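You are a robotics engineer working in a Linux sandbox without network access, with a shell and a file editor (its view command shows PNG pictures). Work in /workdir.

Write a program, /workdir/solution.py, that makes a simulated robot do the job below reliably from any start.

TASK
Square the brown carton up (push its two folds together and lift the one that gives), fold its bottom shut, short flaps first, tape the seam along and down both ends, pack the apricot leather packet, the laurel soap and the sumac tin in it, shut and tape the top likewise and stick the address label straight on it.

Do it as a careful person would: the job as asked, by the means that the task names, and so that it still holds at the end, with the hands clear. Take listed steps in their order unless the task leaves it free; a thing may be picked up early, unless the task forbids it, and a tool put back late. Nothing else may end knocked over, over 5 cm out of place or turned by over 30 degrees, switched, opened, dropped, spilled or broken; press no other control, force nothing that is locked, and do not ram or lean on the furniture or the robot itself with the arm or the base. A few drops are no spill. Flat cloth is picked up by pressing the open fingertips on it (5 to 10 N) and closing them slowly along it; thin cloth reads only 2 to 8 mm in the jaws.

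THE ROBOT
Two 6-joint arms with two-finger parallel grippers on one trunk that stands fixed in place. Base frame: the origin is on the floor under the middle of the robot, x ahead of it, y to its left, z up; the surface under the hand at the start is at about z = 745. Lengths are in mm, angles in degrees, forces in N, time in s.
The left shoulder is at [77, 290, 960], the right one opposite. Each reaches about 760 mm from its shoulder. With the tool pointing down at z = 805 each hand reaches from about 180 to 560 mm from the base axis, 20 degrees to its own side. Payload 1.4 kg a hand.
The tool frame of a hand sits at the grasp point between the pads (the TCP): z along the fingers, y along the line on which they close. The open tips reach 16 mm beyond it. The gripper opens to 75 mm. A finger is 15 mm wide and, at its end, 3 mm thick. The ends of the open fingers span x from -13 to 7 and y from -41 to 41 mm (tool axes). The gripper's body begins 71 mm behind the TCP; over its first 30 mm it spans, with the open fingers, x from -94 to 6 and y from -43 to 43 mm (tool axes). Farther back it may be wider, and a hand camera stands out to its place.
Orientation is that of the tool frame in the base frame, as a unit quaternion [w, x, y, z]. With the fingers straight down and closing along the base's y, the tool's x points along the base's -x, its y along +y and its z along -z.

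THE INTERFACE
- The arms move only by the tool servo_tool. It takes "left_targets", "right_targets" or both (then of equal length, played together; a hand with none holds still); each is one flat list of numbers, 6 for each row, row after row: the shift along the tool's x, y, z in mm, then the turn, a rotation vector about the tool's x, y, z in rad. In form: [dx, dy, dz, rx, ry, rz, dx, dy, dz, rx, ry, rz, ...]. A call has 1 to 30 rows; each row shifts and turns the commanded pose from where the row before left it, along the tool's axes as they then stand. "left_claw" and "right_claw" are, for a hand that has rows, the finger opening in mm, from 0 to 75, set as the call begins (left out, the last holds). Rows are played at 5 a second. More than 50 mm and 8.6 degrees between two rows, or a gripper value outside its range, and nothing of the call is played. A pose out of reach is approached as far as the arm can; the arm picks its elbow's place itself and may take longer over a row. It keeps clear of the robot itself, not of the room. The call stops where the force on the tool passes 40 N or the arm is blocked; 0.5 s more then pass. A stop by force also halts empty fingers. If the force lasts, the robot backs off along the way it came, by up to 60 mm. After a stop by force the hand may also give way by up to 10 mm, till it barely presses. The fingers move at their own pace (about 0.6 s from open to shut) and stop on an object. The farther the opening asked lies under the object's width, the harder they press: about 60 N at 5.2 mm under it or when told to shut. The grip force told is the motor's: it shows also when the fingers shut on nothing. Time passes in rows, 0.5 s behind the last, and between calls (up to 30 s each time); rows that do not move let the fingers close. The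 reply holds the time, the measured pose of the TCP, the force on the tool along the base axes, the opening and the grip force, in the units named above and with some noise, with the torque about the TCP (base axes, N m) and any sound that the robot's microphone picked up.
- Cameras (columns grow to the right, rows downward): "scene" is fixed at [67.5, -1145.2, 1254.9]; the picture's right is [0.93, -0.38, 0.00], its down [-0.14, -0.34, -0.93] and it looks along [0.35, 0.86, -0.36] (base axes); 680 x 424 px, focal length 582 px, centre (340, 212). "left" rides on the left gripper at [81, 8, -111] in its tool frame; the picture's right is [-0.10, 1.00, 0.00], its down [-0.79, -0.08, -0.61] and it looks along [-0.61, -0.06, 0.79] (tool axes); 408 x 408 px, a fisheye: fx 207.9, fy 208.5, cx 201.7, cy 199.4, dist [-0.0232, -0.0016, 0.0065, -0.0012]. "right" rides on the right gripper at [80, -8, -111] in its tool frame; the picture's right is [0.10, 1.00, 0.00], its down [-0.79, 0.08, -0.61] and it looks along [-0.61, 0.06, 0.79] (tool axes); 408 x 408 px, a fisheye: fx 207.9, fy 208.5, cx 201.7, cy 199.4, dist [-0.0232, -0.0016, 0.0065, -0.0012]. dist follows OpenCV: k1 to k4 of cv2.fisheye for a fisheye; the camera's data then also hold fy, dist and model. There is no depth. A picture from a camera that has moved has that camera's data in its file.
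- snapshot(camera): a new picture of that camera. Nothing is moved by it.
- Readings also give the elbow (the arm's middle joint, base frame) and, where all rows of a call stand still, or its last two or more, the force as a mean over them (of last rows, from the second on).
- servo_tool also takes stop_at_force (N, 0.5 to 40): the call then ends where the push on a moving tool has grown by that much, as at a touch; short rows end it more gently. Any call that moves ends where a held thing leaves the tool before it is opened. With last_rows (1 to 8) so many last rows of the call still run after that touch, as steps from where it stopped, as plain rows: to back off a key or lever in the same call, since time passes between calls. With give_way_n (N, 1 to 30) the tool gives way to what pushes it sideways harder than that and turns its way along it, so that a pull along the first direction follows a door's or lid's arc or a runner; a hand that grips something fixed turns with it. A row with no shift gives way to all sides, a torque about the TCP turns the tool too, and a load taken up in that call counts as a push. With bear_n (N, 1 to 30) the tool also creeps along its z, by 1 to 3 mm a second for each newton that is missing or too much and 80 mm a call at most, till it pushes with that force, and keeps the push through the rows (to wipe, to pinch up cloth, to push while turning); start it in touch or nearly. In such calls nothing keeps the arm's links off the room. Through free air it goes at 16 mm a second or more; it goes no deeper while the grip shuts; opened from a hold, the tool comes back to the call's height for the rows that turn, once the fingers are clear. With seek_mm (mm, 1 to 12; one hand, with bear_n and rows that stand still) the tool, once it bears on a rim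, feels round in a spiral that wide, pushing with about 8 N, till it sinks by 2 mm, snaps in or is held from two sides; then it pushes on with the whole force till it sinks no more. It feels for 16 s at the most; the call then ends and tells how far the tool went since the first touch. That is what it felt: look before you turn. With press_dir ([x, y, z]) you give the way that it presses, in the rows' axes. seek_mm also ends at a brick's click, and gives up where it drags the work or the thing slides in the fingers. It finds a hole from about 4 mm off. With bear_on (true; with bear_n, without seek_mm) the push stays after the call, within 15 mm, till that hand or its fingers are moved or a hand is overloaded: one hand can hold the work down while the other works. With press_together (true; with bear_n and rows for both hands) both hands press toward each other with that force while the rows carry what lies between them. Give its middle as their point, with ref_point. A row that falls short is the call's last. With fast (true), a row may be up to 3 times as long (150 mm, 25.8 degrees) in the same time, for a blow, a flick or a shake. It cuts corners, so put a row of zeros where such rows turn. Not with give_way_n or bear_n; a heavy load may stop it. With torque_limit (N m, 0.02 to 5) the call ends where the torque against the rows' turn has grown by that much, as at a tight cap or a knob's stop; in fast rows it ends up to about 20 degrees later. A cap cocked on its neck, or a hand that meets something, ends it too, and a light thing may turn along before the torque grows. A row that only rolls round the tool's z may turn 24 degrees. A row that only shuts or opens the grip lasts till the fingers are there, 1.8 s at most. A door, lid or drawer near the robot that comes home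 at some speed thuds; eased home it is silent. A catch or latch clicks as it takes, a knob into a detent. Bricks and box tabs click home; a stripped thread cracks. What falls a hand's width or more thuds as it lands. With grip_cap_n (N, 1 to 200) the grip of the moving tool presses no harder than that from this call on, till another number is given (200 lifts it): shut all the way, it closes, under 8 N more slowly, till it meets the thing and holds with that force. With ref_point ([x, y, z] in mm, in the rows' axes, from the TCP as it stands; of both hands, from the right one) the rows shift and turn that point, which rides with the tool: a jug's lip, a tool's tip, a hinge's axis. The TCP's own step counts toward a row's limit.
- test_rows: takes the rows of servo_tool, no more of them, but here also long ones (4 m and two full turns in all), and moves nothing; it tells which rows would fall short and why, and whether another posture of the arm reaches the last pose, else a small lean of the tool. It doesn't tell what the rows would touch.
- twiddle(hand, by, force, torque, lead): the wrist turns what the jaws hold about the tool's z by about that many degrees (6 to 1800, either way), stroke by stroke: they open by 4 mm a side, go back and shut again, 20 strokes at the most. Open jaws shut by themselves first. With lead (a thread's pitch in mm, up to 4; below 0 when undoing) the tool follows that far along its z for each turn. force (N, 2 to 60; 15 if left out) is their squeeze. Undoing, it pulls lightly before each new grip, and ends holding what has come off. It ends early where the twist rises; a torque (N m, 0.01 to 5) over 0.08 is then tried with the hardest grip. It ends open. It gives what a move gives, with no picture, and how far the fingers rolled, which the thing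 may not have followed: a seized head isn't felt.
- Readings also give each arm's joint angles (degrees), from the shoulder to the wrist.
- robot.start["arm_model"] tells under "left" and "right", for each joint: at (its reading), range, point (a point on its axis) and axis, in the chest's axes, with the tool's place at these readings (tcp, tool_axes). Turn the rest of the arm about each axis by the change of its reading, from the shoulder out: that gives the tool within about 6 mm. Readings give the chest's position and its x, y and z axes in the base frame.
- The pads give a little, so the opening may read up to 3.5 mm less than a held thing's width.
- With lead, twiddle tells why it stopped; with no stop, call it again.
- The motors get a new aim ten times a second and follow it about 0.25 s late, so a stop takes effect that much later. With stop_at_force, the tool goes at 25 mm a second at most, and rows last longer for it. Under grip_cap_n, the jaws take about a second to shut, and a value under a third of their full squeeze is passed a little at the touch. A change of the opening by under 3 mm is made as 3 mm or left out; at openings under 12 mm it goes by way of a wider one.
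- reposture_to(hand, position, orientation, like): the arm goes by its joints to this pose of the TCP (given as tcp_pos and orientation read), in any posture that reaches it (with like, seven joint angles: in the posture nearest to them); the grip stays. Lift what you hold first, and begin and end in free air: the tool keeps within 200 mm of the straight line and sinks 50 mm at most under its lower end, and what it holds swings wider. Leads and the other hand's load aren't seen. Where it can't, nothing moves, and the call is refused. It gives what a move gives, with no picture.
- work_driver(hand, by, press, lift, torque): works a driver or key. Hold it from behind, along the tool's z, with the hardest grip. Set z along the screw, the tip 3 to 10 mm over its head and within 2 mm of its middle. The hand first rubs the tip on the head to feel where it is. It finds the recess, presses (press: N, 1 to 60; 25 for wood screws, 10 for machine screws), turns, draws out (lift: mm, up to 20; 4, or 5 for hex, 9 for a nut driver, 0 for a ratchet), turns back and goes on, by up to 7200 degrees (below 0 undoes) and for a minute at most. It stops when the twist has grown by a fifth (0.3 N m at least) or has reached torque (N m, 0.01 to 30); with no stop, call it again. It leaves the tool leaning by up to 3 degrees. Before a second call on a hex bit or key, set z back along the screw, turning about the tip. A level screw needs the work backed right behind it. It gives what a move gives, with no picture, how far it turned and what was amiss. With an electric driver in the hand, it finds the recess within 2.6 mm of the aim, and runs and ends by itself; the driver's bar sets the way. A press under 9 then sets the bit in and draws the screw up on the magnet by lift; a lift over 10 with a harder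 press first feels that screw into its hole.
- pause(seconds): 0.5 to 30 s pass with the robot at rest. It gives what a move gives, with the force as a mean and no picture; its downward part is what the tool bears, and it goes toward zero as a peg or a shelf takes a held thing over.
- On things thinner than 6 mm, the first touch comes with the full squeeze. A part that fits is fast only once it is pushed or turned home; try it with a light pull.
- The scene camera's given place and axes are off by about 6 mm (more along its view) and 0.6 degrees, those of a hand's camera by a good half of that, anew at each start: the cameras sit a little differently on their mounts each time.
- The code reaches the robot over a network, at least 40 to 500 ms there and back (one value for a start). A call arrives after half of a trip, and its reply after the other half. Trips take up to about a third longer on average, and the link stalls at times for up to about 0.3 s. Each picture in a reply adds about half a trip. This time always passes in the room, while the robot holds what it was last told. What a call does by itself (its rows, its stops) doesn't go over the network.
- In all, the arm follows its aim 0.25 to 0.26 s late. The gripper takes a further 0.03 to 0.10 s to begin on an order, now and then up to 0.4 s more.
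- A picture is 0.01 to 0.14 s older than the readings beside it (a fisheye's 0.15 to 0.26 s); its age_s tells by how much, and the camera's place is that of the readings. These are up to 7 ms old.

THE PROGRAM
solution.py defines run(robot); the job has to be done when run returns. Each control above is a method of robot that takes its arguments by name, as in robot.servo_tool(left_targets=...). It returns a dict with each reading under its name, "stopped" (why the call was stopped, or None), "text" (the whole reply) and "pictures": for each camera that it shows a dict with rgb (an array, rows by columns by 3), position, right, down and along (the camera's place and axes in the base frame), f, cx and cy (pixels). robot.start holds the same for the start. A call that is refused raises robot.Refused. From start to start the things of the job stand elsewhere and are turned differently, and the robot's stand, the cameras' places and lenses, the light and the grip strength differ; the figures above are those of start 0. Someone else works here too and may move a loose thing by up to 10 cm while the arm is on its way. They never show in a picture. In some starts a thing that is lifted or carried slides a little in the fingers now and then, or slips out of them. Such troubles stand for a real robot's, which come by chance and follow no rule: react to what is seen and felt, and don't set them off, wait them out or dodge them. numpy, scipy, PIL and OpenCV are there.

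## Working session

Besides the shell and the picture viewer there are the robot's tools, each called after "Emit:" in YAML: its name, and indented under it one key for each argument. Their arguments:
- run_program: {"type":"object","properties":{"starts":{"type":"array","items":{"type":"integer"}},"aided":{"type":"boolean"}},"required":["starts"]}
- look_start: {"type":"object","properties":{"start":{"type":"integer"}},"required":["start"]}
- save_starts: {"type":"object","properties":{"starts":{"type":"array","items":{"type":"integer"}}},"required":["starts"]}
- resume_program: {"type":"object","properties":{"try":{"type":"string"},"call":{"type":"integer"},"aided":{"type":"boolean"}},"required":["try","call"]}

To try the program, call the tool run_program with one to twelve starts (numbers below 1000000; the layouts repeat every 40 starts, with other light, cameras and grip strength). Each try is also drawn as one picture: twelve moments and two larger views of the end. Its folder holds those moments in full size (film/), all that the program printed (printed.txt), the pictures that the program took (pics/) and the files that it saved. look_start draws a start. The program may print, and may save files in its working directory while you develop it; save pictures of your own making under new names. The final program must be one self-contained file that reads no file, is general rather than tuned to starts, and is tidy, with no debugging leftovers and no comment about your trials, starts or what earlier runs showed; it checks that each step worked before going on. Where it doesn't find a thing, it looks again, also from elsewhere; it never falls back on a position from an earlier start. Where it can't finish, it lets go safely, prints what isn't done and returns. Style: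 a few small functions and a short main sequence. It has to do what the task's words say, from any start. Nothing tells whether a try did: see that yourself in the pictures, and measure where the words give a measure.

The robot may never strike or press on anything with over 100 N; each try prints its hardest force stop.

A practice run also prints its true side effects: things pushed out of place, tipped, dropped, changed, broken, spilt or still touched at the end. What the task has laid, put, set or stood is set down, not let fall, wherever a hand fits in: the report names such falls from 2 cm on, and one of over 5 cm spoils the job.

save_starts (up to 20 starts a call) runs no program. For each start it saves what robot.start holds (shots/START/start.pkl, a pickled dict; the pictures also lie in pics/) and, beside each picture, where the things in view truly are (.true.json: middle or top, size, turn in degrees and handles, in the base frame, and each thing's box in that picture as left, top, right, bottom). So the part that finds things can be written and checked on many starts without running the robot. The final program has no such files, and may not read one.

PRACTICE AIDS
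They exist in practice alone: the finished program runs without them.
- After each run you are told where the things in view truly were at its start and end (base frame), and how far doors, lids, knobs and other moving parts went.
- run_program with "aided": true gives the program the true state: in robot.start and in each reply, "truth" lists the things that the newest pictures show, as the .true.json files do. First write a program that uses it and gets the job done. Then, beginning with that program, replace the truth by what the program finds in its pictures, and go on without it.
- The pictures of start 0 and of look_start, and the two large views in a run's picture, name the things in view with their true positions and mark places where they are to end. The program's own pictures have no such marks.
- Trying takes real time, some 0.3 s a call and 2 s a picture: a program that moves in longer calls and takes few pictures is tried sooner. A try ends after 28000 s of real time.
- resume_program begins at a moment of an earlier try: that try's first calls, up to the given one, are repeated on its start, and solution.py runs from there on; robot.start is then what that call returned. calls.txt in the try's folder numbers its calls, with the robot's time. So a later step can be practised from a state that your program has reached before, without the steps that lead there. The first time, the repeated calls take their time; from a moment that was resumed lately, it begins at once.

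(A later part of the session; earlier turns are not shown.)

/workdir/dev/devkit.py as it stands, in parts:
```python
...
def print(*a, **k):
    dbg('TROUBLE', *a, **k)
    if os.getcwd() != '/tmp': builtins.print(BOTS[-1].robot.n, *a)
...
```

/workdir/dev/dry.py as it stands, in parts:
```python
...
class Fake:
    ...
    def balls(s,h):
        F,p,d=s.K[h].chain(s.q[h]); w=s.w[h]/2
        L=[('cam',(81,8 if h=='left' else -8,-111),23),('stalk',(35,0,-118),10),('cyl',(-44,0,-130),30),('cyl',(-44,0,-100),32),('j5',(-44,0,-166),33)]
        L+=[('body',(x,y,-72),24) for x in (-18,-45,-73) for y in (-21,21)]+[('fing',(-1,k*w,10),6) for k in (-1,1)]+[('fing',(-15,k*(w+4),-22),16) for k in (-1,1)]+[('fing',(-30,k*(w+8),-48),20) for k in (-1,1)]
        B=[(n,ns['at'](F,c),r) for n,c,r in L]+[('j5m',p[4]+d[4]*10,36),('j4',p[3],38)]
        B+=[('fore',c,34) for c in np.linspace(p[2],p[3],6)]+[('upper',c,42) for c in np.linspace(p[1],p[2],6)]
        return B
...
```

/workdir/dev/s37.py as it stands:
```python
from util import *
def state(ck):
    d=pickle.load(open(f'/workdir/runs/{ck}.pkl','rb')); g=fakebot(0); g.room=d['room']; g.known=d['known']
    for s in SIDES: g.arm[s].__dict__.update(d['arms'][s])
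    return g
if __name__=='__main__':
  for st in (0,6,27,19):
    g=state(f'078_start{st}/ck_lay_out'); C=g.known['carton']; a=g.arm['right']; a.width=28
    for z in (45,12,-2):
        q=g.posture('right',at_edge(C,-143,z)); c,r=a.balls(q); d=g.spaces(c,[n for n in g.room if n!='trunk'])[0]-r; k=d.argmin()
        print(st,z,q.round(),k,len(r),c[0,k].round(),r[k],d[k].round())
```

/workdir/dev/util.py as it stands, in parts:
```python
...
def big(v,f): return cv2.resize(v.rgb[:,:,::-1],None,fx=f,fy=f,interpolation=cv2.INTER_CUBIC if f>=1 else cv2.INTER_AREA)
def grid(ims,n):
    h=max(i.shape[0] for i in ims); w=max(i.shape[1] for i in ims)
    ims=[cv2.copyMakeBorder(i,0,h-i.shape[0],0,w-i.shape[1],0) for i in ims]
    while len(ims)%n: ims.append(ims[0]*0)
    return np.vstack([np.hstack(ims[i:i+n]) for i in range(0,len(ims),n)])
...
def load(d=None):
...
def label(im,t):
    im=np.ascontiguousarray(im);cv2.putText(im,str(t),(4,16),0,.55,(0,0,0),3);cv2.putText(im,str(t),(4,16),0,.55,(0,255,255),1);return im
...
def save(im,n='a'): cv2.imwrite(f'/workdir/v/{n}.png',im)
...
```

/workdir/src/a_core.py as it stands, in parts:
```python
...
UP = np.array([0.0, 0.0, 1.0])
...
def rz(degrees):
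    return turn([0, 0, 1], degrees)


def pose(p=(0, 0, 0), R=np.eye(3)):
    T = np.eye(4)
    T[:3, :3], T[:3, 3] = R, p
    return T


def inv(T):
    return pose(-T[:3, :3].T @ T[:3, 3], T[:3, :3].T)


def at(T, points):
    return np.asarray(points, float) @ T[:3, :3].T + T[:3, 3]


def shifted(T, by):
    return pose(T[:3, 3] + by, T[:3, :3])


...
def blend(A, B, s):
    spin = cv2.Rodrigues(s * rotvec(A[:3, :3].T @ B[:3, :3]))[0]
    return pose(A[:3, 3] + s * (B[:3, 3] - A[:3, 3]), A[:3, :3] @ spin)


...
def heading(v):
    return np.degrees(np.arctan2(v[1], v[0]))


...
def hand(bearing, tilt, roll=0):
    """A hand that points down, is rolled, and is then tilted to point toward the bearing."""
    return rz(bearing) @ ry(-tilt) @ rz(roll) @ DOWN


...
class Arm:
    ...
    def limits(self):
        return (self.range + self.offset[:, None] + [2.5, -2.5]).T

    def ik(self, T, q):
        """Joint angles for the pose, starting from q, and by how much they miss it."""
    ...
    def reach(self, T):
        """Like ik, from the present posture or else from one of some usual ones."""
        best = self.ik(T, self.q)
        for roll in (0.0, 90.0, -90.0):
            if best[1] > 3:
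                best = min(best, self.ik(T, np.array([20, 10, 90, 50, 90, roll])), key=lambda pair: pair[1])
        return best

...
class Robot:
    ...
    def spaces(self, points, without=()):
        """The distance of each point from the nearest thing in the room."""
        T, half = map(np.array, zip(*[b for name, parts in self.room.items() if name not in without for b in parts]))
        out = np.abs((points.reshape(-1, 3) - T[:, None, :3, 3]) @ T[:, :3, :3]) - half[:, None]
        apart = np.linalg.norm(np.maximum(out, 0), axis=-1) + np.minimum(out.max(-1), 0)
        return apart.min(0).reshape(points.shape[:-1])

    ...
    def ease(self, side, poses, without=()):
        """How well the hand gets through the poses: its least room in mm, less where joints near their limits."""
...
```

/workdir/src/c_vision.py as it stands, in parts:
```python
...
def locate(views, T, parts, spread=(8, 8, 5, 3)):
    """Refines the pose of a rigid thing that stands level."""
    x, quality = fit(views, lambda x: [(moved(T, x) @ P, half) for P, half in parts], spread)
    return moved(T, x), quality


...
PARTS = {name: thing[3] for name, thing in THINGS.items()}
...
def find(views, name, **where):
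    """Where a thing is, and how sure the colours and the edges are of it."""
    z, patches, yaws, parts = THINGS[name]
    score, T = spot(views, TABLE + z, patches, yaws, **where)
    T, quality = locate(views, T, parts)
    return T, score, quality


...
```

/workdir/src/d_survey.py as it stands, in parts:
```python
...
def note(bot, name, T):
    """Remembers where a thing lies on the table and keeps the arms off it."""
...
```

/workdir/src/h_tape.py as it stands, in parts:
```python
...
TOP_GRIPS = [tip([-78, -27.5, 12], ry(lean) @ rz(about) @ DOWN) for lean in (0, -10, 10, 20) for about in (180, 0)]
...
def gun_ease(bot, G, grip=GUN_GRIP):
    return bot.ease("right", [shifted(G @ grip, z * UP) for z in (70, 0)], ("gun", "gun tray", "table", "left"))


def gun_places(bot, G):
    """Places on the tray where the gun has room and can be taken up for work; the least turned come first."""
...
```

View /workdir/v/a.png

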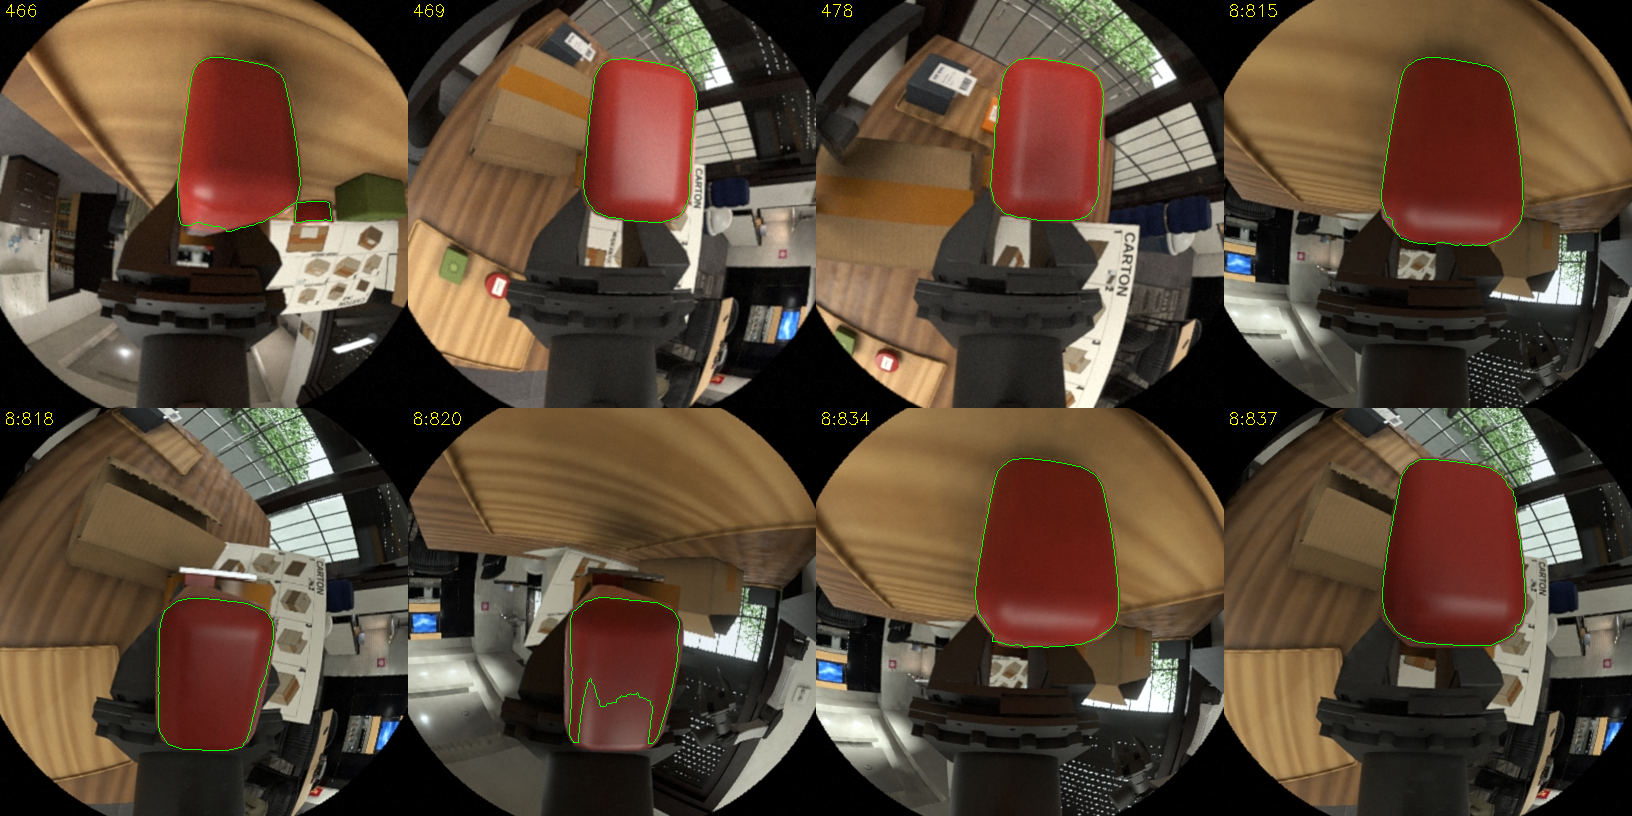

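```bash
cd /workdir/dev; grep "^gun \[" ../runs/084_start23/dev.txt; cat > s42.py <<'E'
from util import *
V,arms,log=load('084_start23')
ims=[]
for v in V:
    if v.arm and v.arm.side=='right' and 15<v.opening<30 and v.n>200:
        im=big(v,.8)
        t=[t for t in v.truth if t['name']=='red tape gun']
        print(v.n,v.hand[:3,3].round(),t and (np.round(t[0]['centre']),t[0]['yaw'],t[0].get('tilt')), t and at(inv(v.hand),t[0]['centre']).round(1))
        ims.append(label(im,v.n))
save(grid(ims,5))
E
python s42.py
```

```text
gun [ 430.6 -504.9  749.5] -7.0 1.33 0.6
gun [ 428.9 -506.6  748.5] -8.0 1.31 0.59
gun [ 428.6 -506.1  748.7] -7.0 1.32 0.59
267 [ 345. -524.  767.] (array([ 397., -512.,  779.]), -7.0, 0) [-46.1  17.9  23.5]
270 [ 388. -236. 1086.] (array([ 435., -238., 1060.]), 14.0, 91) [-45.1  18.3  21.5]
280 [ 494.  -39. 1063.] (array([ 532.,  -43., 1028.]), 18.0, 92) [-44.   19.2  19.8]
301 [ 411.  -57. 1132.] (array([ 449.,  -61., 1095.]), 17.0, 92) [-45.6  18.2  20.4]
328 [ 340. -523.  833.] (array([ 393., -513.,  841.]), -8.0, 5) [-45.6  16.2  25.7]
367 [ 343. -522.  767.] (array([ 395., -513.,  779.]), -8.0, 0) [-46.5  16.2  23.7]
370 [ 388. -235. 1083.] (array([ 435., -237., 1058.]), 14.0, 91) [-44.9  18.6  22. ]
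380 [ 495.  -37. 1066.] (array([ 533.,  -40., 1030.]), 18.0, 92) [-43.9  19.1  20.8]
401 [ 411.  -65. 1131.] (array([ 450.,  -68., 1095.]), 17.0, 92) [-44.7  18.5  21.7]
427 [ 337. -522.  833.] (array([ 390., -513.,  844.]), -8.0, 1) [-46.6  15.2  23.8]
466 [ 341. -523.  767.] (array([ 394., -513.,  779.]), -8.0, 0) [-46.6  16.5  24. ]
469 [ 393. -244. 1084.] (array([ 428., -206., 1062.]), 37.0, 102) [-14.2  18.7  50.5]
478 [ 495.  -45. 1071.] (array([ 520.,   -5., 1040.]), 52.0, 107) [-11.4  18.4  51.6]
507 [ 346. -526.  848.] (array([ 395., -513.,  818.]), -6.0, 16) [-16.3  17.7  53.6]
```

View /workdir/v/a.png

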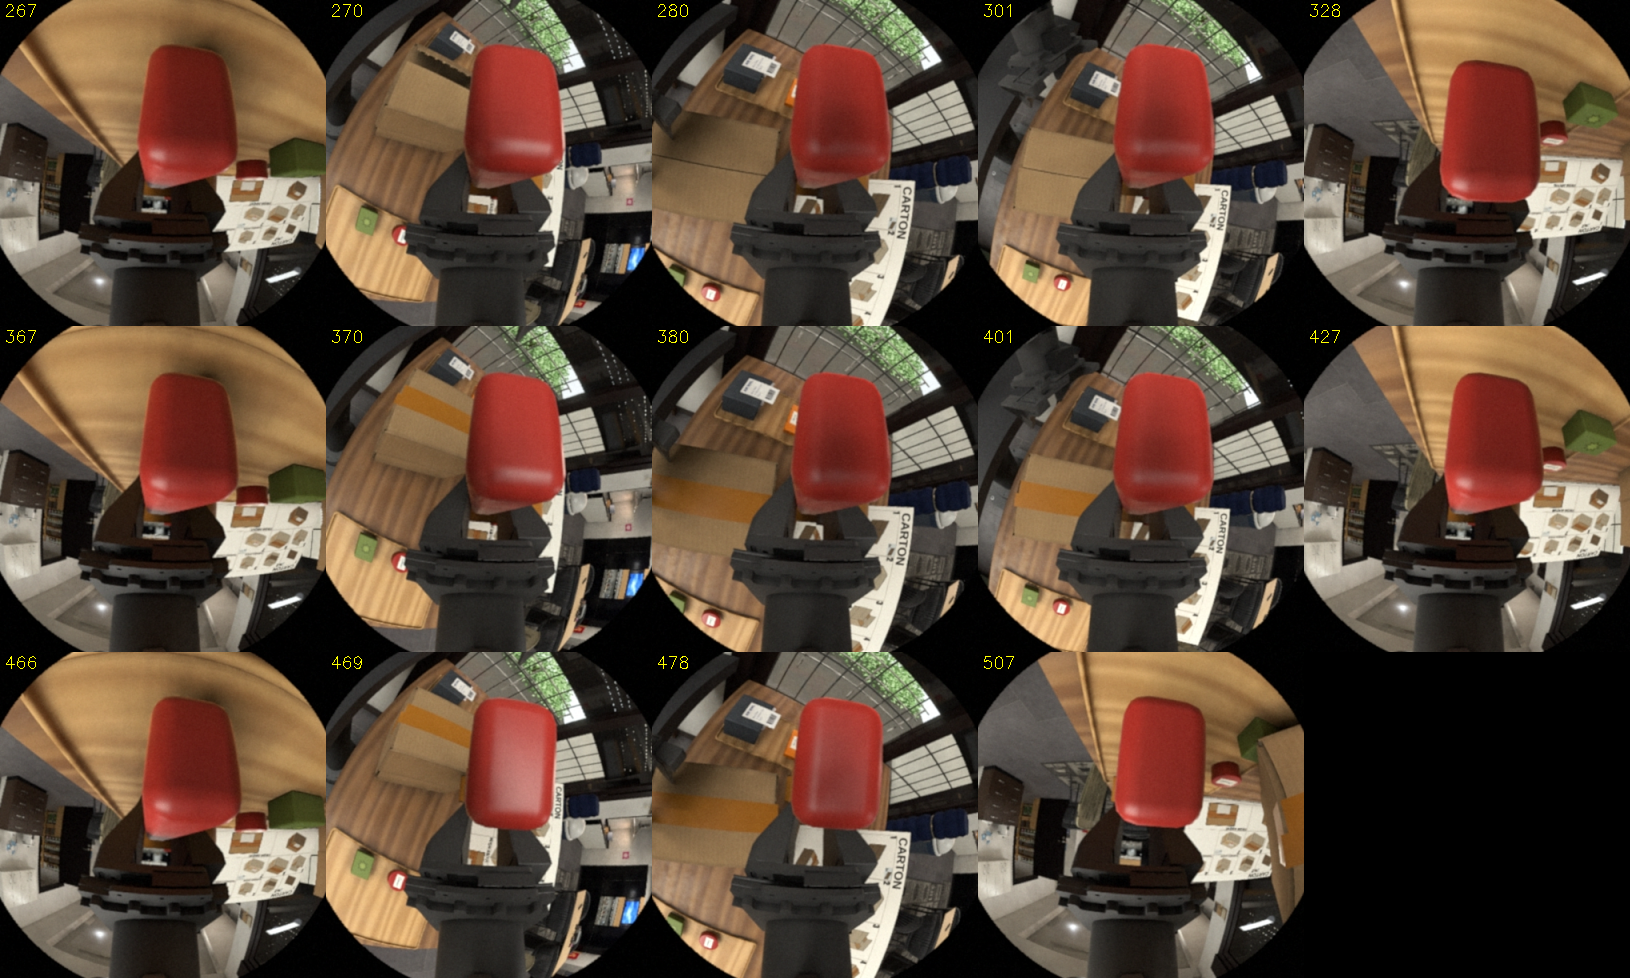

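```bash
cd /workdir; grep -n "stop_at_force" src/*.py | cut -c1-170; grep -n " see(" src/*.py | cut -c1-150; cd dev; cat > s42.py <<'E'
from s37 import *
V,_,_=load('084_start37'); views=[v for v in V if v.n in (281,283)]
g=state('084_start37/ck_7_fold_long'); G=g.known['gun']; print(G[:3,3],heading(G[:3,0]))
T,q=locate(views,G,PARTS['gun']); print(T[:3,3],heading(T[:3,0]),q)
print(find(views,'gun',near=G[:2,3],reach=(260,260))[1:])
note(g,'gun',T); print('ease',gun_ease(g,T))
import time; t=time.time()
P=list(itertools.islice(gun_places(g,T),30)); print(len(P),[(p[:2,3].round().tolist(),round(heading(p[:3,0]))) for p in P[:6]],time.time()-t)
for to in P[:3]:
  for grip in TOP_GRIPS:
    swing = [shifted(blend(T, to, s), 55 * UP) @ grip for s in np.linspace(0, 1, 7)]
    print(round(g.ease('right',[swing[0], T @ grip, *swing, to @ grip],("gun", "gun tray", "table"))),end=' ')
  print()
E
python s42.py; cd ..; grep -v "^      fit" runs/084_start39/dev.txt | sed -n '/checkpoint 14_tape/,$p' | cut -c1-200
```

```text
src/a_core.py:481:        if reply["stopped"] and "stop_at_force" not in options:
src/m_main.py:22:    bot.move(**{side: arm.true(), side + "_push": 0 * UP}, stop_at_force=40)
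src/m_main.py:24:        bot.move(right=shifted(arm.goal, 15 * unit(arm.goal[:3, 3] - bot.known["box"][:3, 3])), stop_at_force=40)
src/m_main.py:29:            bot.move(**{side: shifted(arm.goal, (TABLE + 20 - arm.goal[2, 3]) * UP)}, speed=25, stop_at_force=8)
src/m_main.py:34:    bot.move(**{side: bot.choose(side, ways, least=-30)}, speed=50, stop_at_force=25)
src/d_survey.py:43:def see(bot, side, name):
src/h_tape.py:107:    see(bot, "right", "gun")
src/h_tape.py:111:    G = see(bot, "right", "gun")
src/j_pack.py:30:    see(bot, side, name)
src/j_pack.py:39:        if gap(before, see(bot, side, name))[0] < 12:
src/k_label.py:26:    see(bot, "left", "label")
[ 415.8 -269.   745. ] 179.616239445506
[ 412.4 -272.1  749.8] 178.81506531952468 0.6311722291266877
(np.float32(1.1222925), np.float64(0.5182891094610489))
ease -314.15595734118165
30 [([382.0, -255.0], 45), ([382.0, -265.0], 45), ([382.0, -275.0], 45), ([382.0, -285.0], 45), ([372.0, -255.0], 45), ([372.0, -265.0], 45)] 0.24245357513427734
-63 -230 -63 -233 -85 -227 -106 -226 
-56 -230 -63 -233 -78 -227 -100 -226 
-49 -230 -63 -233 -71 -227 -93 -226 
checkpoint 14_tape at call 700
700  l [ 366.    5. 1035.] e[ 0.  0. -2.] a0 P[ 0.1 -0.2 -0.1] w74 r [ 344. -123. 1037.] e[-1. -0.  1.] a0 P[ 0.4  0.3 -0.6] w50
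label [447.7 274.9 743.2] 92.0 1.1 0.59
grip [-0.5 -0.2 -0.8]
712 in l [504. 299. 844.] e[23.  0.  8.] a6 P[-4.5  1.2  0.5] w30 r [ 378. -369. 1003.] e[-1. -0.  1.] a0 P[ 0.3  0.1 -0.5] w50
     e gun[ 419 -496  779]y2t0 label[433 288 827]y94t0
715 peeled l [505. 299. 901.] e[-1. -1. -1.] a1 P[-0.3  0.2 -0. ] w0 r [ 378. -369. 1003.] e[-1. -1.  1.] a0 P[ 0.3  0.1 -0.5] w50
     label[433 288 825]y94t0
dip 16.000000000000007 0.3825799658212695 0.5296333699339056 white 0.032178044
TROUBLE stick_label: the label is not in the hand
['stick_label', 'lay_label']
725 trouble l [448.   1. 918.] e[-2.  0. -1.] a0 P[ 0.1  0.2 -0.2] w0 r [424. -72. 973.] e[-1. -0. -0.] a1 P[ 0.3  0.2 -0.6] w50
box [0.438]
box [0.428, 0.419]
label [-2.  54.6 57.6] 89.61665503052684 0.0
label [447.1 274.7 742.9] 92.0 1.09 0.62
grip [-0.5 -0.2 -0.8]
760 in l [503. 299. 845.] e[23.  1.  9.] a7 P[-4.7  1.1  0.2] w30 r [ 379. -368. 1003.] e[-1.  0.  0.] a0 P[ 0.1 -0.  -0.1] w50
     eeder[400 286 787]y94t0 label[433 288 830]y94t0
763 peeled l [504. 300. 899.] e[-1.  1. -2.] a0 P[-0.1 -0.1 -0.2] w0 r [ 379. -368. 1003.] e[-1. -0.  1.] a0 P[ 0.1 -0.  -0.1] w50
     eeder[400 285 787]y94t0 label[433 288 825]y94t0
dip 16.000000000000004 0.382839660152846 0.5498724187410716 white 0.0019442289
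TROUBLE stick_label: the label is not in the hand
['stick_label', 'lay_label']
772 trouble l [449.   1. 918.] e[-2. -1. -1.] a0 P[-0.6  1.1  0.2] w0 r [425. -71. 971.] e[ 1.  1. -2.] a1 P[ 0.2  0.1 -0.5] w50
box [0.425, 0.398]
box [0.432, 0.42]
label [ 0.7 54.4 57.4] 90.21033487835702 0.0
label [446.9 274.6 743.2] 92.0 1.13 0.62
grip [-0.5 -0.2 -0.8]
807 in l [503. 299. 845.] e[23.  1.  9.] a6 P[-4.1  0.7 -0.6] w30 r [ 378. -368. 1004.] e[-1. -0.  2.] a1 P[ 0.7 -0.2 -1.8] w50
     eeder[400 286 787]y94t0 label[432 288 830]y94t0
810 peeled l [503. 299. 901.] e[-2.  0. -0.] a0 P[-0.2 -0.1 -0.1] w0 r [ 378. -368. 1004.] e[-1. -0.  1.] a1 P[ 0.7 -0.2 -1.7] w50
     eeder[399 285 787]y94t0 label[432 288 825]y94t0
dip 16.000000000000004 0.3852048601924949 0.4365797113404585 white 0.0
TROUBLE stick_label: the label is not in the hand
['stick_label', 'lay_label']
820 trouble l [449.   2. 917.] e[-1.  1. -1.] a0 P[-0.1  0.3  0.2] w0 r [425. -71. 972.] e[ 1.  1. -1.] a1 P[ 0.6  0.6 -2. ] w50
box [0.432, 0.424]
box [0.439, 0.428]
label [11.6 53.9 57.6] 89.5282576001479 0.0
label [446.5 274.9 743.4] 93.0 1.14 0.61
grip [-0.5 -0.2 -0.8]
855 in l [482. 300. 837.] e[2. 2. 1.] a2 P[-1.4 -0.2 -0.1] w30 r [ 381. -368. 1004.] e[1. 1. 2.] a1 P[ 1.1 -0.5 -3.6] w50
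858 peeled l [502. 299. 901.] e[-3. -1. -0.] a0 P[-0.6  0.3  0.3] w0 r [ 380. -368. 1004.] e[1. 1. 2.] a1 P[ 1.2 -0.4 -3.6] w50
     label[447 292 888]y74t54
dip 16.000000000000004 0.3354091417973021 0.541158114773342 white 0.8327901
871 down l [441.   6. 868.] e[-2. -0. -1.] a1 P[-1.6  2.1  1.1] w0 r [426. -72. 973.] e[2. 0. 0.] a1 P[ 1.   1.1 -3.7] w50
     label[409 -21 865]y108t6
879 out l [417.  33. 869.] e[-2.  0. -0.] a1 P[-0.7  1.   0. ] w10 r [393. -40. 863.] e[-1. -1. -1.] a1 P[ 0.6  0.4 -7.3] w0
     label[409 -21 866]y108t11
box [0.384, 0.375]
label [-8.  38.7 57.7] 92.16539037457164 0.9173005
checkpoint 15_stick_label at call 901
901  l [ 377.  367. 1002.] e[-3. -1. -0.] a1 P[0.3 0.2 0.1] w10 r [ 339. -120. 1035.] e[-2.  1.  2.] a0 P[ 0.8  0.3 -0.6] w14
     C[ 475 -110  802]y-165t90 label[433  -2 860]y108t0
gun [ 444.1 -500.1  749.3] 1.0 1.36 0.57
checkpoint 16_return_gun at call 905
905  l [ 378.  367. 1002.] e[-2. -0.  0.] a1 P[ 0.4  0.2 -0.3] w10 r [ 419. -493.  881.] e[-2.  1. -2.] a0 P[-0.3  0.1  1.3] w14
label tray [492.  278.5 738. ] 92.0 0.65
rim [ 87.  -26.8  21. ] [-0.  -0.4 -0.9]
917 rim l [514. 366. 766.] e[-1. -0. -0.] a0 P[ 0.4  0.1 -1.5] w4 r [ 375. -367. 1004.] e[-4.  1.  2.] a1 P[ 0.8 -0.3 -1. ] w14
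920 slid l [554. 357. 764.] e[-39.  -4.  -2.] a9 P[ 9.1  0.2 -4.1] w4 r [ 376. -367. 1004.] e[-4.  1.  2.] a1 P[ 0.8 -0.3 -1. ] w14
     eeder[428 287 787]y89t0
922 slid l [591. 360. 763.] e[-39.  -6. -10.] a9 P[ 9.7  0.4 -3.7] w4 r [ 376. -367. 1004.] e[-4.  1.  2.] a1 P[ 0.8 -0.3 -1. ] w14
     eeder[466 292 787]y88t0
label tray [559.6 273.2 745.2] 86.0 0.6
checkpoint 17_return_trays at call 929
929  l [507. 279. 938.] e[-0.  0.  3.] a0 P[ 0.1  0.  -0.7] w20 r [ 376. -367. 1004.] e[-4.  1.  2.] a1 P[ 0.8 -0.3 -1.4] w14
view score 1.06 [ 62.   2. 158. -44. 112. -29.]
view score 0.11 [  29.   54.   45.   60.   76. -105.]
view score 1.07 [ 39.  40.  65.  48.  87. -25.]
[{'name': 'address label', 'centre': [433.0, -2.0, 860.0], 'size': [62.0, 100.0, 0.0], 'yaw': 108.0, 'tilt': 0, 'foot_top_z': [859.0, 860.0]}]
checkpoint 18_inspect at call 937
937  l [ 379.  368. 1002.] e[-1.  0.  0.] a0 P[-0.2  0.   0.6] w20 r [469.  15. 926.] e[ 0.  2. -0.] a0 P[ 0.9  0.5 -1.6] w14
```

```bash
cd /workdir/dev; cat > s42.py <<'E'
from s37 import *
g=state('084_start37/ck_7_fold_long'); T=note(g,'gun',pose([412.4,-272.1,745],rz(178.8)))
print({k:(v[:2,3].round().tolist(),round(heading(v[:3,0]))) for k,v in g.known.items() if isinstance(v,np.ndarray) and v.shape==(4,4)}, g.known['edge'])
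P=list(gun_places(g,T)); print(len(P)); 
import collections; print(collections.Counter(round(heading(p[:3,0])) for p in P))
a=g.arm['right']
for to in (P[0],P[-1]):
  print(to[:2,3],heading(to[:3,0]))
  for grip in TOP_GRIPS[::2]:
    swing = [shifted(blend(T, to, s), 55 * UP) @ grip for s in np.linspace(0, 1, 7)]
    q=None; out=[]
    for X in [swing[0], T @ grip, *swing, to @ grip]:
        q,m=a.reach(X) if q is None else a.ik(X,q)
        c,r=a.balls(q); d={n:(g.spaces(c,set(g.room)-{n})[0]-r).min() for n in g.room if n not in('gun','gun tray','table')}; n=min(d,key=d.get)
        out.append(f'{m:.0f}/{q[5]:.0f}/{n[:4]}{d[n]:.0f}')
    print(*out)
print(a.limits())
E
python s42.py; cat ../dev/dry.py | head -150
```

```text
{'carton': ([482.0, 87.0], -66), 'soap': ([516.0, -389.0], 94), 'tin': ([415.0, -390.0], -6), 'packet': ([433.0, 524.0], 102), 'label': ([567.0, 556.0], -77), 'gun': ([412.0, -272.0], 179), 'gun tray': ([452.0, -305.0], 180), 'label tray': ([524.0, 549.0], -77), 'box': ([386.0, -74.0], 12)} -360
187
Counter({0: 39, 30: 36, 15: 36, -15: 36, 45: 28, -30: 6, 60: 6})
[ 382.  -254.8] 45.0
0/8/cart55 0/8/cart55 0/8/cart55 0/24/soap61 0/41/tin51 0/59/tin42 0/78/tin42 0/98/tin37 23/115/tin43 23/115/tin15
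16/7/cart59 0/7/cart58 16/7/cart59 0/23/soap60 0/39/tin51 0/55/tin42 0/73/tin41 0/92/tin37 3/115/tin41 3/115/tin16
0/8/cart53 0/8/cart53 0/8/cart53 0/26/soap61 0/44/tin51 0/63/tin43 0/82/tin42 0/104/tin37 45/115/tin44 45/115/tin17
0/8/cart50 0/8/cart50 0/8/cart50 0/27/cart54 0/46/cart44 0/66/cart41 0/88/tin42 0/110/tin37 66/115/cart41 66/115/tin21
[ 501.7 -295.7] -14.999999999999998
0/8/cart55 0/8/cart55 0/8/cart55 0/-14/cart17 0/-37/cart-26 0/-62/cart-25 0/-91/cart-23 32/-116/cart13 163/-116/tin52 163/-116/tin35
16/7/cart59 0/7/cart58 16/7/cart59 4/-13/cart15 0/-34/cart-18 0/-58/cart-32 0/-86/cart-20 17/-116/cart2 158/-116/tin45 158/-116/tin33
0/8/cart53 0/8/cart53 0/8/cart53 0/-15/cart20 0/-39/cart-15 0/-66/cart-24 0/-96/cart-7 49/-116/cart26 170/-116/tin60 170/-116/tin36
0/8/cart50 0/8/cart50 0/8/cart50 0/-15/cart23 0/-41/cart-3 0/-69/cart-7 0/-102/cart11 68/-116/cart41 177/-116/tin67 177/-116/tin36
[[-144.7  -85.6    4.5  -87.1    4.1 -115.8]
 [ 171.3  115.4  172.5   83.9  175.1  115.2]]
"""Dry run: kinematic stand-in for the robot, to catch unreachable poses."""
import traceback,sys,pickle,json,numpy as np,os
from scipy.spatial.transform import Rotation as Rot
ns={}; exec(compile(open('/workdir/solution.py').read(),'solution','exec'),ns)
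ns['calibrate']=lambda a,v:9999
ST=int(sys.argv[1])%40
_aim=ns['Arm'].aim_for
def _dry_aim(s,row):
    w,s.weight=s.weight,0; a=_aim(s,np.r_[row[:6],0,0,0,row[9:]]); s.weight=w; return a
ns['Arm'].aim_for=_dry_aim
def _truth():
    T={}
    for c in ('scene','left','right'):
        for t in json.load(open(f'/workdir/shots/{ST}/pics/000_{c}.true.json'))['things']: T[t['name']]=t
    P=lambda t,o=(0,0,0):ns['pose']([*t.get('centre',t.get('top'))[:2],745],ns['rz'](t['yaw']))@ns['pose'](o)
    return dict(carton=P(T['brown carton inside'],[0,50,0]),gun=P(T['red tape gun'],[23,7,0]) if 'red tape gun' in T else P(T['laurel soap'])@ns['pose']([0,0,0],ns['rz'](86))@ns['pose']([87,-120,0]),label=P(T['address label']),soap=P(T['laurel soap']),tin=P(T['sumac tin']),packet=P(T['apricot leather packet']))
TR=_truth(); BOT=[]
_init=ns['Robot'].__init__
def init(s,r): _init(s,r); BOT.append(s)
ns['Robot'].__init__=init
ns['find']=lambda views,name,**k:(BOT[-1].known.get(name,TR[name]),1.2,.6)
ns['fit']=lambda views,model,spread:(np.zeros(len(spread)),.6)
ns['learn_tint']=lambda *a:None
STAND={0:(676,-86,0),1:(632,190,12),5:(688,-118,12),8:(648,-38,-6),9:(712,118,-6),11:(700,-14,12),14:(692,-62,-12),18:(672,-194,6),21:(684,118,0),33:(652,-54,6),35:(732,274,6),37:(704,162,-6)}.get(ST,(max(TR['carton'][0,3]+170,655),TR['carton'][1,3]-75,0))
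ns['spot']=lambda *a,**k:(1,ns['pose']([*STAND[:2],745],ns['rz'](STAND[2])))
def sr(bot,views):
    for n,(_,th,mid,_) in ns['TRAYS'].items(): ns['note'](bot,n,bot.known[th[0]]@ns['pose'](mid))
    bot.known['edge']={1:-505,9:-475,11:-475,35:-425,21:-370,37:-370}.get(ST,-625)
    bot.room["stand"] = [ns['block'](ns['spot']()[1] @ ns['pose']([0, 0, 0], ns['ry'](12)) @ ns['pose']([70, 0, 150]), 160, 440, 330)]
    bot.room['wall']=[ns['block'](ns['pose']([400,max(470,TR['label'][1,3]+120,TR['packet'][1,3]+60)+145,1000]),1600,200,1200)]
ns['survey_room']=sr
ns['handle_rim']=lambda v:np.array([[[150,100]],[[250,100]],[[250,250]],[[150,250]]],np.int32).repeat(6,0)
ns['search']=lambda views,T,parts:(T,.6)
ns['lies_inside']=lambda *a:True
ns['whiteness']=lambda *a:1
ns['plan_view']=lambda views,T,xs,ys:np.ones((len(xs),len(ys),3))
ns['check_gun']=lambda bot:(0,None)
ns['Robot'].heard=property(lambda s:'rip snap',lambda s,v:None)
class Fake:
    def __init__(s,st):
        s.start=pickle.load(open(f'/workdir/shots/{st%40}/start.pkl','rb')); s.r=dict(s.start); s.w=dict(left=75,right=75); s.n=0
        s.K={h:ns['Arm'](s.start,h) for h in ('left','right')}
        s.T={h:s.K[h].told for h in s.K}; s.q={h:s.K[h].zero.copy() for h in s.K}
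    def balls(s,h):
        F,p,d=s.K[h].chain(s.q[h]); w=s.w[h]/2
        L=[('cam',(81,8 if h=='left' else -8,-111),23),('stalk',(35,0,-118),10),('cyl',(-44,0,-130),30),('cyl',(-44,0,-100),32),('j5',(-44,0,-166),33)]
        L+=[('body',(x,y,-72),24) for x in (-18,-45,-73) for y in (-21,21)]+[('fing',(-1,k*w,10),6) for k in (-1,1)]+[('fing',(-15,k*(w+4),-22),16) for k in (-1,1)]+[('fing',(-30,k*(w+8),-48),20) for k in (-1,1)]
        B=[(n,ns['at'](F,c),r) for n,c,r in L]+[('j5m',p[4]+d[4]*10,36),('j4',p[3],38)]
        B+=[('fore',c,34) for c in np.linspace(p[2],p[3],6)]+[('upper',c,42) for c in np.linspace(p[1],p[2],6)]
        return B
    def servo_tool(s,**a):
        r=dict(s.r,pictures={},text=''); s.n+=1; said=set()
        def say(key,*t):
            fn=[fr.name for fr in traceback.extract_stack() if fr.filename=='solution' and fr.name not in ('send','play','move','go','meet','grip','settle','call','_spy_send','<genexpr>','swing')][-1]
            if key not in said: said.add(key); print('DRY:',fn,s.n,key,*t)
        for h in s.K: s.w[h]=a.get(h+'_claw',s.w[h]); r[h+"_grip_width"]=s.K[h].width=max(s.w[h],3)
        if a.get('grip_cap_n')==30 and sys._getframe(1) and any(fr.name=='pick' for fr in traceback.extract_stack()):
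            for h in s.K:
                if h+'_claw' in a: s.w[h]=r[h+"_grip_width"]=s.K[h].width=48
        if a.get('right_claw')==0 and any(fr.name=='grip_gun' for fr in traceback.extract_stack()): s.w['right']=r["right_grip_width"]=s.K['right'].width=22
        rows={h:np.reshape(a[h+'_targets'],(-1,6)) for h in s.K if h+'_targets' in a}
        for i in range(len(next(iter(rows.values())))):
            for h in rows:
                row=rows[h][i]
                assert np.linalg.norm(row[:3])<50 and np.linalg.norm(row[3:])<np.radians(8.6),row
                s.T[h]=s.T[h]@ns['pose'](row[:3],Rot.from_rotvec(row[3:]).as_matrix())
                s.q[h],e=s.K[h].ik(s.T[h],s.q[h])
                if e>6: say('short '+h,s.T[h][:3,3],s.q[h],round(e))
            B={h:s.balls(h) for h in s.K}
            for h in rows:
                for n,c,rad in B[h]:
                    if n not in ('upper','fore') and np.hypot(max(c[0]-165,0),max(c[2]-885,0))<rad: say('body '+h+' '+n,c.round(),s.T[h][:3,3].round())
                    if n!='fing' and c[2]-rad<735: say('table '+h+' '+n,c.round())
            for h in rows:
                cen,rr=s.K[h].balls(s.q[h])
                for name in BOT[-1].room:
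                    if name in ('table','trunk','carton','packet','soap','tin','gun') and (name in ('table','trunk','carton') or s.w[h]>45) or name in getattr(BOT[-1],'skip',()): continue
                    d=(BOT[-1].spaces(cen,[n for n in BOT[-1].room if n!=name])-rr).min()
                    if d<(-8 if 'tray' in name else 0): say('room '+h+' '+name,round(d),s.T[h][:3,3].round())
            g=min((np.linalg.norm(c-c2)-r1-r2,n,n2) for n,c,r1 in B['left'] for n2,c2,r2 in B['right'])
            if g[0]<12: say('arms '+g[1]+'-'+g[2],round(g[0]),s.T['left'][:3,3].round(),s.T['right'][:3,3].round())
        for h in s.K:
            x,y,z,w=Rot.from_matrix(s.T[h][:3,:3]).as_quat()
            r[h+'_tcp_pos']=s.T[h][:3,3].copy(); r[h+'_orientation']=[w,x,y,z]; r[h+'_joint angles']=np.insert(s.q[h],2,0)
        s.r=r; return r
    def snapshot(s,camera): s.n+=1; return dict(pictures={camera:s.start['pictures'][camera]},text='',stopped=None,truth=[])
    Refused=KeyError
    def reposture_to(s,**a): s.n+=1; return s.r
    def pause(s,seconds): s.n+=1; return s.r
ns['KNOWN'].update({k:dict(centre=[478,-118,756],now=0) for k in ('brown carton back wall','brown carton left wall')})
for c in ('scene','left','right'):
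    for t in json.load(open(f'/workdir/shots/{int(sys.argv[1])%40}/pics/000_{c}.true.json'))['things']: ns['KNOWN'][t['name']]=t
f=Fake(int(sys.argv[1]))
_r=ns['restore']
def restore(robot,path):
    g,st=_r(robot,path); BOT.append(g)
    for h,a in g.arm.items(): a.sent=a.order(a.row());f.T[h]=a.sent;f.q[h]=a.motors;f.w[h]=a.width;f.n=g.robot.n
    return g,st
ns['restore']=restore
_send=ns['Robot'].send
def send(bot,steps,options):
    n=len(next(iter(steps.values()))); worst=99
    if any(r[0][6:9].any() for p in steps.values() for r in p[-1:]):
        for i in range(n):
            c={h:a.hull(_aim(a,steps[h][i][0] if h in steps else a.row())) for h,a in bot.arm.items()}
            worst=min(worst,(np.linalg.norm(c['left'][0][0][:,None]-c['right'][0][0],axis=-1)-c['left'][1][:,None]-c['right'][1]).min())
        if worst<6: print('DRY:',[fr.name for fr in traceback.extract_stack() if fr.filename=='solution' and fr.name not in ('send','play','move','go','meet','grip','settle','call','_spy_send','<genexpr>','swing','press','roll')][-1],f.n,'arms cmd',round(worst))
    return _send(bot,steps,options)
ns['Robot'].send=send
os.chdir('/tmp'); ns['run'](f)
```

```bash
cd /workdir/dev; cat s53.py; cat dryall.sh go.sh mk.sh; cat ../src/j_pack.py; grep -h "^grip \[\| in l " ../runs/08[0-4]_start*/dev.txt | cut -c1-80
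```

```text
from util import *
def pinch_ways(L,about,roll,dip):
    corner = [np.clip(about / 3, -14, 14), np.interp(abs(about), [20, 45], [-34, -38]), 0]
    grip = dipped(tip(at(L, corner), L[:3, :3] @ hand(90 + about, 90, roll)), dip)
    way_in = unit(L[:3, 1] * 1.5 + grip[:3, 2] * [1, 1, 0] * (abs(about) < 100))
    return [shifted(grip, -32 * way_in), grip, shifted(grip, L[:3, :3] @ [0, -25, 65])]
if __name__=='__main__':
  for st in range(40):
    g=truebot(st); g.known.update(lower=[90]*4,corner=90); note_box(g,PLACES['top'],[90]*4); g.arm['left'].width=30
    del g.room['packet']
    beyond = np.linalg.norm(g.known["packet"][:2, 3] - [60, 300]) - 520
    if beyond>25: note_tray(g,'label tray',shifted(g.known['label tray'],[-1.1*beyond,0,0]))
    L = g.known["label"] @ pose([0, 0, 78]); g.room["label"] = [block(L @ pose([0, 37, -36]), 120, 110, 75)]
    E={(a,r):max((round(g.ease('left',pinch_ways(L,a,r,d))),d) for d in (15,25,35,45)) for a,r in PINCHES}
    print(st,L[:2,3].round(),round(heading(L[:3,0])),' '.join(f'{a}:{e}@{d}' for (a,r),(e,d) in E.items() if e>-3))
#!/bin/bash
# dryall.sh exp.py starts... : dry runs, worst line per (function, kind)
cd /workdir; dev/mk.sh $1; shift
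echo "$@" | tr ' ' '\n' | OMP_NUM_THREADS=1 OPENBLAS_NUM_THREADS=1 xargs -P2 -I{} sh -c 'python3 dev/dry.py {} > /tmp/dry_{}.txt 2>&1'
python3 - "$@" <<'P'
import sys,re
for st in sys.argv[1:]:
    t=open(f'/tmp/dry_{st}.txt').read(); W={}
    for m in re.finditer(r'DRY: (\w+) \d+ (room \w+ \w+|body \w+ \w+|table \w+ \w+|arms \S+|short \w+) (.*)',t):
        if re.match(r'room \w+ (packet|soap|tin|gun)',m[2]) and m[1] in ('pick','grip_gun','lay_gun'): continue
        v=re.match(r'-?\d+',m[3]); k=m[1]+':'+m[2].replace('right','R').replace('left','L').replace('room ','').replace(' ','.')
        W[k]=min(W.get(k,99),int(v[0])) if v else ''
    tr=re.findall(r'TROUBLE.*',t)+(t.strip().split('\n')[-3:] if 'Traceback' in t else [])
    print(st,*[f'{k}{v}' for k,v in W.items()],*[x.replace("'","")[:170] for x in tr])
P
#!/bin/bash
# go.sh exp.py start : build + dry run
cd /workdir; rm -f v/a.png; dev/mk.sh $1; python3 dev/dry.py ${2:-14} > /tmp/dry.txt 2>&1; grep -E "DRY|TROUBLE" /tmp/dry.txt | cut -c1-160 | head -${3:-14}; grep -A40 Traceback /tmp/dry.txt | grep -v '\^\^' | tail -9 | cut -c1-200; echo built
#!/bin/bash
# mk.sh exp.py : solution.py = src + devkit + experiment
cd /workdir; cat src/[a-y]_*.py dev/devkit.py dev/all.py "$@" > solution.py


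# ---------------------------------------------------------------- packing

# For each item: its hand, the turns it can be gripped at, its place in the carton, and the hand's pitch and slant there.
PACKING = {"packet": ("left", (0, 180), (0, -37), 0, -18),
           "soap": ("right", (0, 180, 90, 270), (-4, 30), 0, 14),
           "tin": ("right", (0, 25, -25, 50, -50), (64, 30), 34, 14)}


def around(p, R):
    """The pose of a hand that has the point p between its pads."""
    return pose(p - R @ [-3, 0, 8], R)


def grip_for(bot, name):
    side, turns, _, pitch, _ = PACKING[name]
    T = bot.known[name] if name != "tin" else pose(bot.known[name][:3, 3])

    def ways():
        for slant, askew, tilt, about in itertools.product((0, 10, -10), (0, 18, -18), (pitch, 10, 20, 30), turns):
            grip = around(at(T, [0, 0, 17 + abs(slant) / 2]), T[:3, :3] @ rz(about + askew) @ rx(slant) @ hand(0, tilt))
            yield [grip, back(grip, 50), back(grip, 100)]

    return bot.choose(side, ways(), (name, *TRAYS, "table"), enough=10)[0]


def pick(bot, side, name):
    """Takes an item, after making sure from just above it that it still lies there."""
    see(bot, side, name)
    for _ in range(4):
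        before = bot.known[name]
        bot.go(side, back(grip_for(bot, name), 100), 75, hold=2)
        T, score, quality = find([bot.look(side)], name, near=before[:2, 3], reach=(100, 100))
        dbg(name, T[:3, 3], heading(T[:3, 0]).round(), round(score, 2), round(quality, 2))
        if score > 0.7 and quality > 0.4 and gap(before, T)[0] < 16:
            note(bot, name, T)
            break
        if gap(before, see(bot, side, name))[0] < 12:
            bot.go(side, back(grip_for(bot, name), 100))
            break
    grip = grip_for(bot, name)
    bot.settle(side, back(grip, 45))
    bot.move(**{side: grip}, speed=60, hold=1)
    width = bot.grip(side, 0, 8, grip_cap_n=30)
    snap(bot, "gripped")
    if width < 25:
        raise Dropped(f"the {name} is not between the fingers")
    del bot.room[name]
    bot.arm[side].carry(name, 0.8, load=[(x, 0, 8, 27) for x in ((-32, 0, 32) if name == "packet" else (0,))])
    bot.move(**{side: back(grip, 100)}, speed=80)


def way_in(bot, name):
    """Poses that lead an item from above the flaps down to its place."""
    side, _, (x, y), pitch, slant = PACKING[name]
    B = bot.known["box"]

    def ways():
        for lean in range(0, 41, 8):
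            tipping = rz(bot.arm[side].bearing(B[:3, 3])) @ [0, -1, 0]
            yield [around(at(B, [x * near, y * near, z]), turn(tipping, lean * part) @ B[:3, :3] @ rx(slant) @ hand(0, pitch))
                   for z, near, part in ((185, 0.6, 1), (120, 0.7, 0.6), (60, 0.8, 0.15), (5, 1, 0), (-25, 1, 0))]

    return bot.choose(side, ways(), ("carton", "table"), enough=15)


def put_in(bot, side, name, way):
    bot.go(side, way[0])
    bot.move(**{side: way[1:]}, speed=70, hold=1)
    snap(bot, "in")
    bot.arm[side].carry()
    bot.move(**{side: shifted(way[-1], -12 * UP)}, speed=25, hold=2)
    if bot.arm[side].width < 25:
        raise Dropped(f"the {name} is no longer between the fingers")
    bot.grip(side, min(bot.arm[side].width + 11, 75), 5, grip_cap_n=200)
    bot.move(**{side: way[::-1]}, speed=80, hold=2)


def lies_inside(bot, side, name):
    """Looks into the carton from where the hand is."""
    B, (z, patches, yaws, _) = bot.known["box"], THINGS[name]
    score, T = spot([bot.look(side)], TABLE + z + 2, patches, yaws, near=B[:2, 3], reach=(130, 110))
    dbg(name, "inside", round(score, 2), at(inv(B), T[:3, 3]))
    return score > 0.35 and (np.abs(at(inv(B), T[:3, 3])[:2]) < [100, 65]).all()


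def pack_item(bot, name):
    """Brings an item into the carton; if it slips out of the fingers, looks where it fell and takes it again."""
    side = PACKING[name][0]
    bot.go(other(side), REST)
    way = way_in(bot, name)
    for _ in range(5):
        if name not in bot.room:
            bot.go(side, way[0], 60, hold=2)
            if lies_inside(bot, side, name):
                return
            note(bot, name, bot.known[name])
        try:
            pick(bot, side, name)
            put_in(bot, side, name, way)
        except Dropped as trouble:
            print(trouble)
            bot.arm[side].carry()
            bot.known[name] = pose([*bot.arm[side].true()[:2, 3], TABLE])
            bot.move(**{side: shifted(bot.arm[side].goal, 40 * UP)}, grip_cap_n=200)
    raise Trouble(f"the {name} keeps slipping out of the fingers")


def pack(bot):
    for name in ITEMS:
        pack_item(bot, name)
    see_box(bot)
372 in l [434. -95. 788.] e[-2.  4. -1.] a0 P[-0.3  0.5  1.6] w50 r [ 380. -370.
394 in l [ 380.  371. 1000.] e[-0.  4.  0.] a0 P[ 0.3 -0.4 -0.8] w61 r [418. -40
416 in l [ 380.  372. 1000.] e[-0.  4.  0.] a0 P[ 0.3 -0.5 -0.6] w61 r [479. -23
388 in l [ 435. -102.  785.] e[-1.  3. -1.] a0 P[-0.3  0.4  1.5] w50 r [ 381. -3
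411 in l [ 378.  369. 1002.] e[-2.  1.  1.] a0 P[ 0.1 -0.2  0.2] w61 r [420. -45
432 in l [ 377.  369. 1002.] e[-2.  1.  1.] a0 P[ 0.1 -0.3  0.3] w61 r [478. -28
389 in l [433. -99. 784.] e[-3.  3. -1.] a1 P[-0.2  0.8  2.3] w50 r [ 381. -367.
411 in l [ 377.  369. 1003.] e[-3.  1.  1.] a0 P[ 0.2 -0.2  0.2] w61 r [423. -38
449 in l [ 381.  368. 1002.] e[ 1.  0. -0.] a0 P[ 0.2  0.1 -0.6] w61 r [481. -25
387 in l [ 435. -103.  783.] e[-1.  1. -2.] a1 P[0.1 0.3 1.2] w50 r [ 383. -367.
408 in l [ 377.  367. 1001.] e[-3. -1. -1.] a0 P[-0. -0.  1.] w61 r [420. -42. 7
429 in l [ 377.  368. 1001.] e[-3. -0. -1.] a0 P[-0.  -0.   1.2] w61 r [482. -26
grip [ 0.6  0.7 -0.4]
634 in l [408. 269. 830.] e[ 1. -0.  0.] a0 P[ 0.1  0.1 -0.1] w30 r [ 317. -543.
394 in l [ 438. -101.  785.] e[-2.  3. -0.] a1 P[ 0.4 -0.9 -0.8] w50 r [ 381. -3
415 in l [379. 368. 997.] e[-1. -0. -3.] a0 P[-0.6 -0.1  2. ] w60 r [423. -45. 7
437 in l [379. 368. 997.] e[-2.  0. -2.] a0 P[-0.5 -0.2  2.2] w60 r [485. -29. 7
523 in l [ 438. -104.  786.] e[-1.  2. -3.] a0 P[-0.2  0.1  0.5] w50 r [ 380. -3
547 in l [ 378.  367. 1000.] e[-2. -0.  1.] a0 P[ 0.6  0.1 -1.1] w61 r [420. -46
596 in l [ 378.  368. 1001.] e[-0.  0.  0.] a0 P[0. 0. 0.] w61 r [480. -30. 787.
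grip [-0.8  0.4 -0.4]
827 in l [432. 290. 829.] e[ 1.  1. -0.] a0 P[ 2.3 -0.6 -0.9] w30 r [ 384. -367.
395 in l [ 433. -103.  785.] e[-1.  1. -0.] a1 P[ 0.5 -0.7 -0.7] w50 r [ 382. -3
418 in l [ 378.  370. 1002.] e[-2.  2. -1.] a1 P[ 0.2 -0.3  0.5] w61 r [421. -41
441 in l [ 377.  370. 1002.] e[-3.  2. -1.] a0 P[ 0.2 -0.4  0.4] w61 r [484. -25
grip [-0.8  0.4 -0.4]
676 in l [392. 287. 830.] e[1. 0. 0.] a0 P[-0.4  0.2 -0.1] w30 r [ 380. -369. 10
428 in l [ 438. -107.  787.] e[ 1. -0.  2.] a1 P[-0.2  0.5  1.3] w50 r [ 380. -3
450 in l [ 379.  368. 1002.] e[-1. -0. -1.] a0 P[ 0.  -0.   0.4] w61 r [420. -45
473 in l [ 379.  368. 1002.] e[-1. -0. -0.] a0 P[ 0.  -0.   0.6] w61 r [482. -29
grip [-0.5 -0.2 -0.8]
712 in l [504. 299. 844.] e[23.  0.  8.] a6 P[-4.5  1.2  0.5] w30 r [ 378. -369.
grip [-0.5 -0.2 -0.8]
760 in l [503. 299. 845.] e[23.  1.  9.] a7 P[-4.7  1.1  0.2] w30 r [ 379. -368.
grip [-0.5 -0.2 -0.8]
807 in l [503. 299. 845.] e[23.  1.  9.] a6 P[-4.1  0.7 -0.6] w30 r [ 378. -368.
grip [-0.5 -0.2 -0.8]
855 in l [482. 300. 837.] e[2. 2. 1.] a2 P[-1.4 -0.2 -0.1] w30 r [ 381. -368. 10
406 in l [442. -98. 783.] e[-1.  3. -1.] a0 P[-0.1 -0.   0.6] w50 r [ 380. -369.
428 in l [ 382.  370. 1002.] e[2. 2. 1.] a0 P[ 0.8 -0.1 -2.7] w61 r [426. -38. 7
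455 in l [ 381.  371. 1003.] e[1. 3. 2.] a0 P[ 0.8 -0.2 -2.8] w61 r [487. -24. 7
grip [-0.7  0.1 -0.7]
688 in l [306. 330. 837.] e[-1.  1.  3.] a0 P[ 4.  -1.8 -3.1] w30 r [ 380. -369.
623 in l [ 442. -100.  785.] e[-1.  2. -1.] a1 P[ 0.1 -0.1  0.6] w50 r [ 378. -3
646 in l [ 380.  369. 1003.] e[0. 1. 1.] a0 P[ 0.6 -0.  -1.9] w61 r [426. -39. 7
671 in l [ 380.  370. 1003.] e[-0.  2.  2.] a0 P[ 0.7 -0.1 -1.7] w61 r [483. -25
grip [ 0.9 -0.  -0.4]
920 in l [321. 293. 829.] e[-1.  1. -1.] a0 P[-0.1 -0.3  0.2] w30 r [ 379. -367.
```

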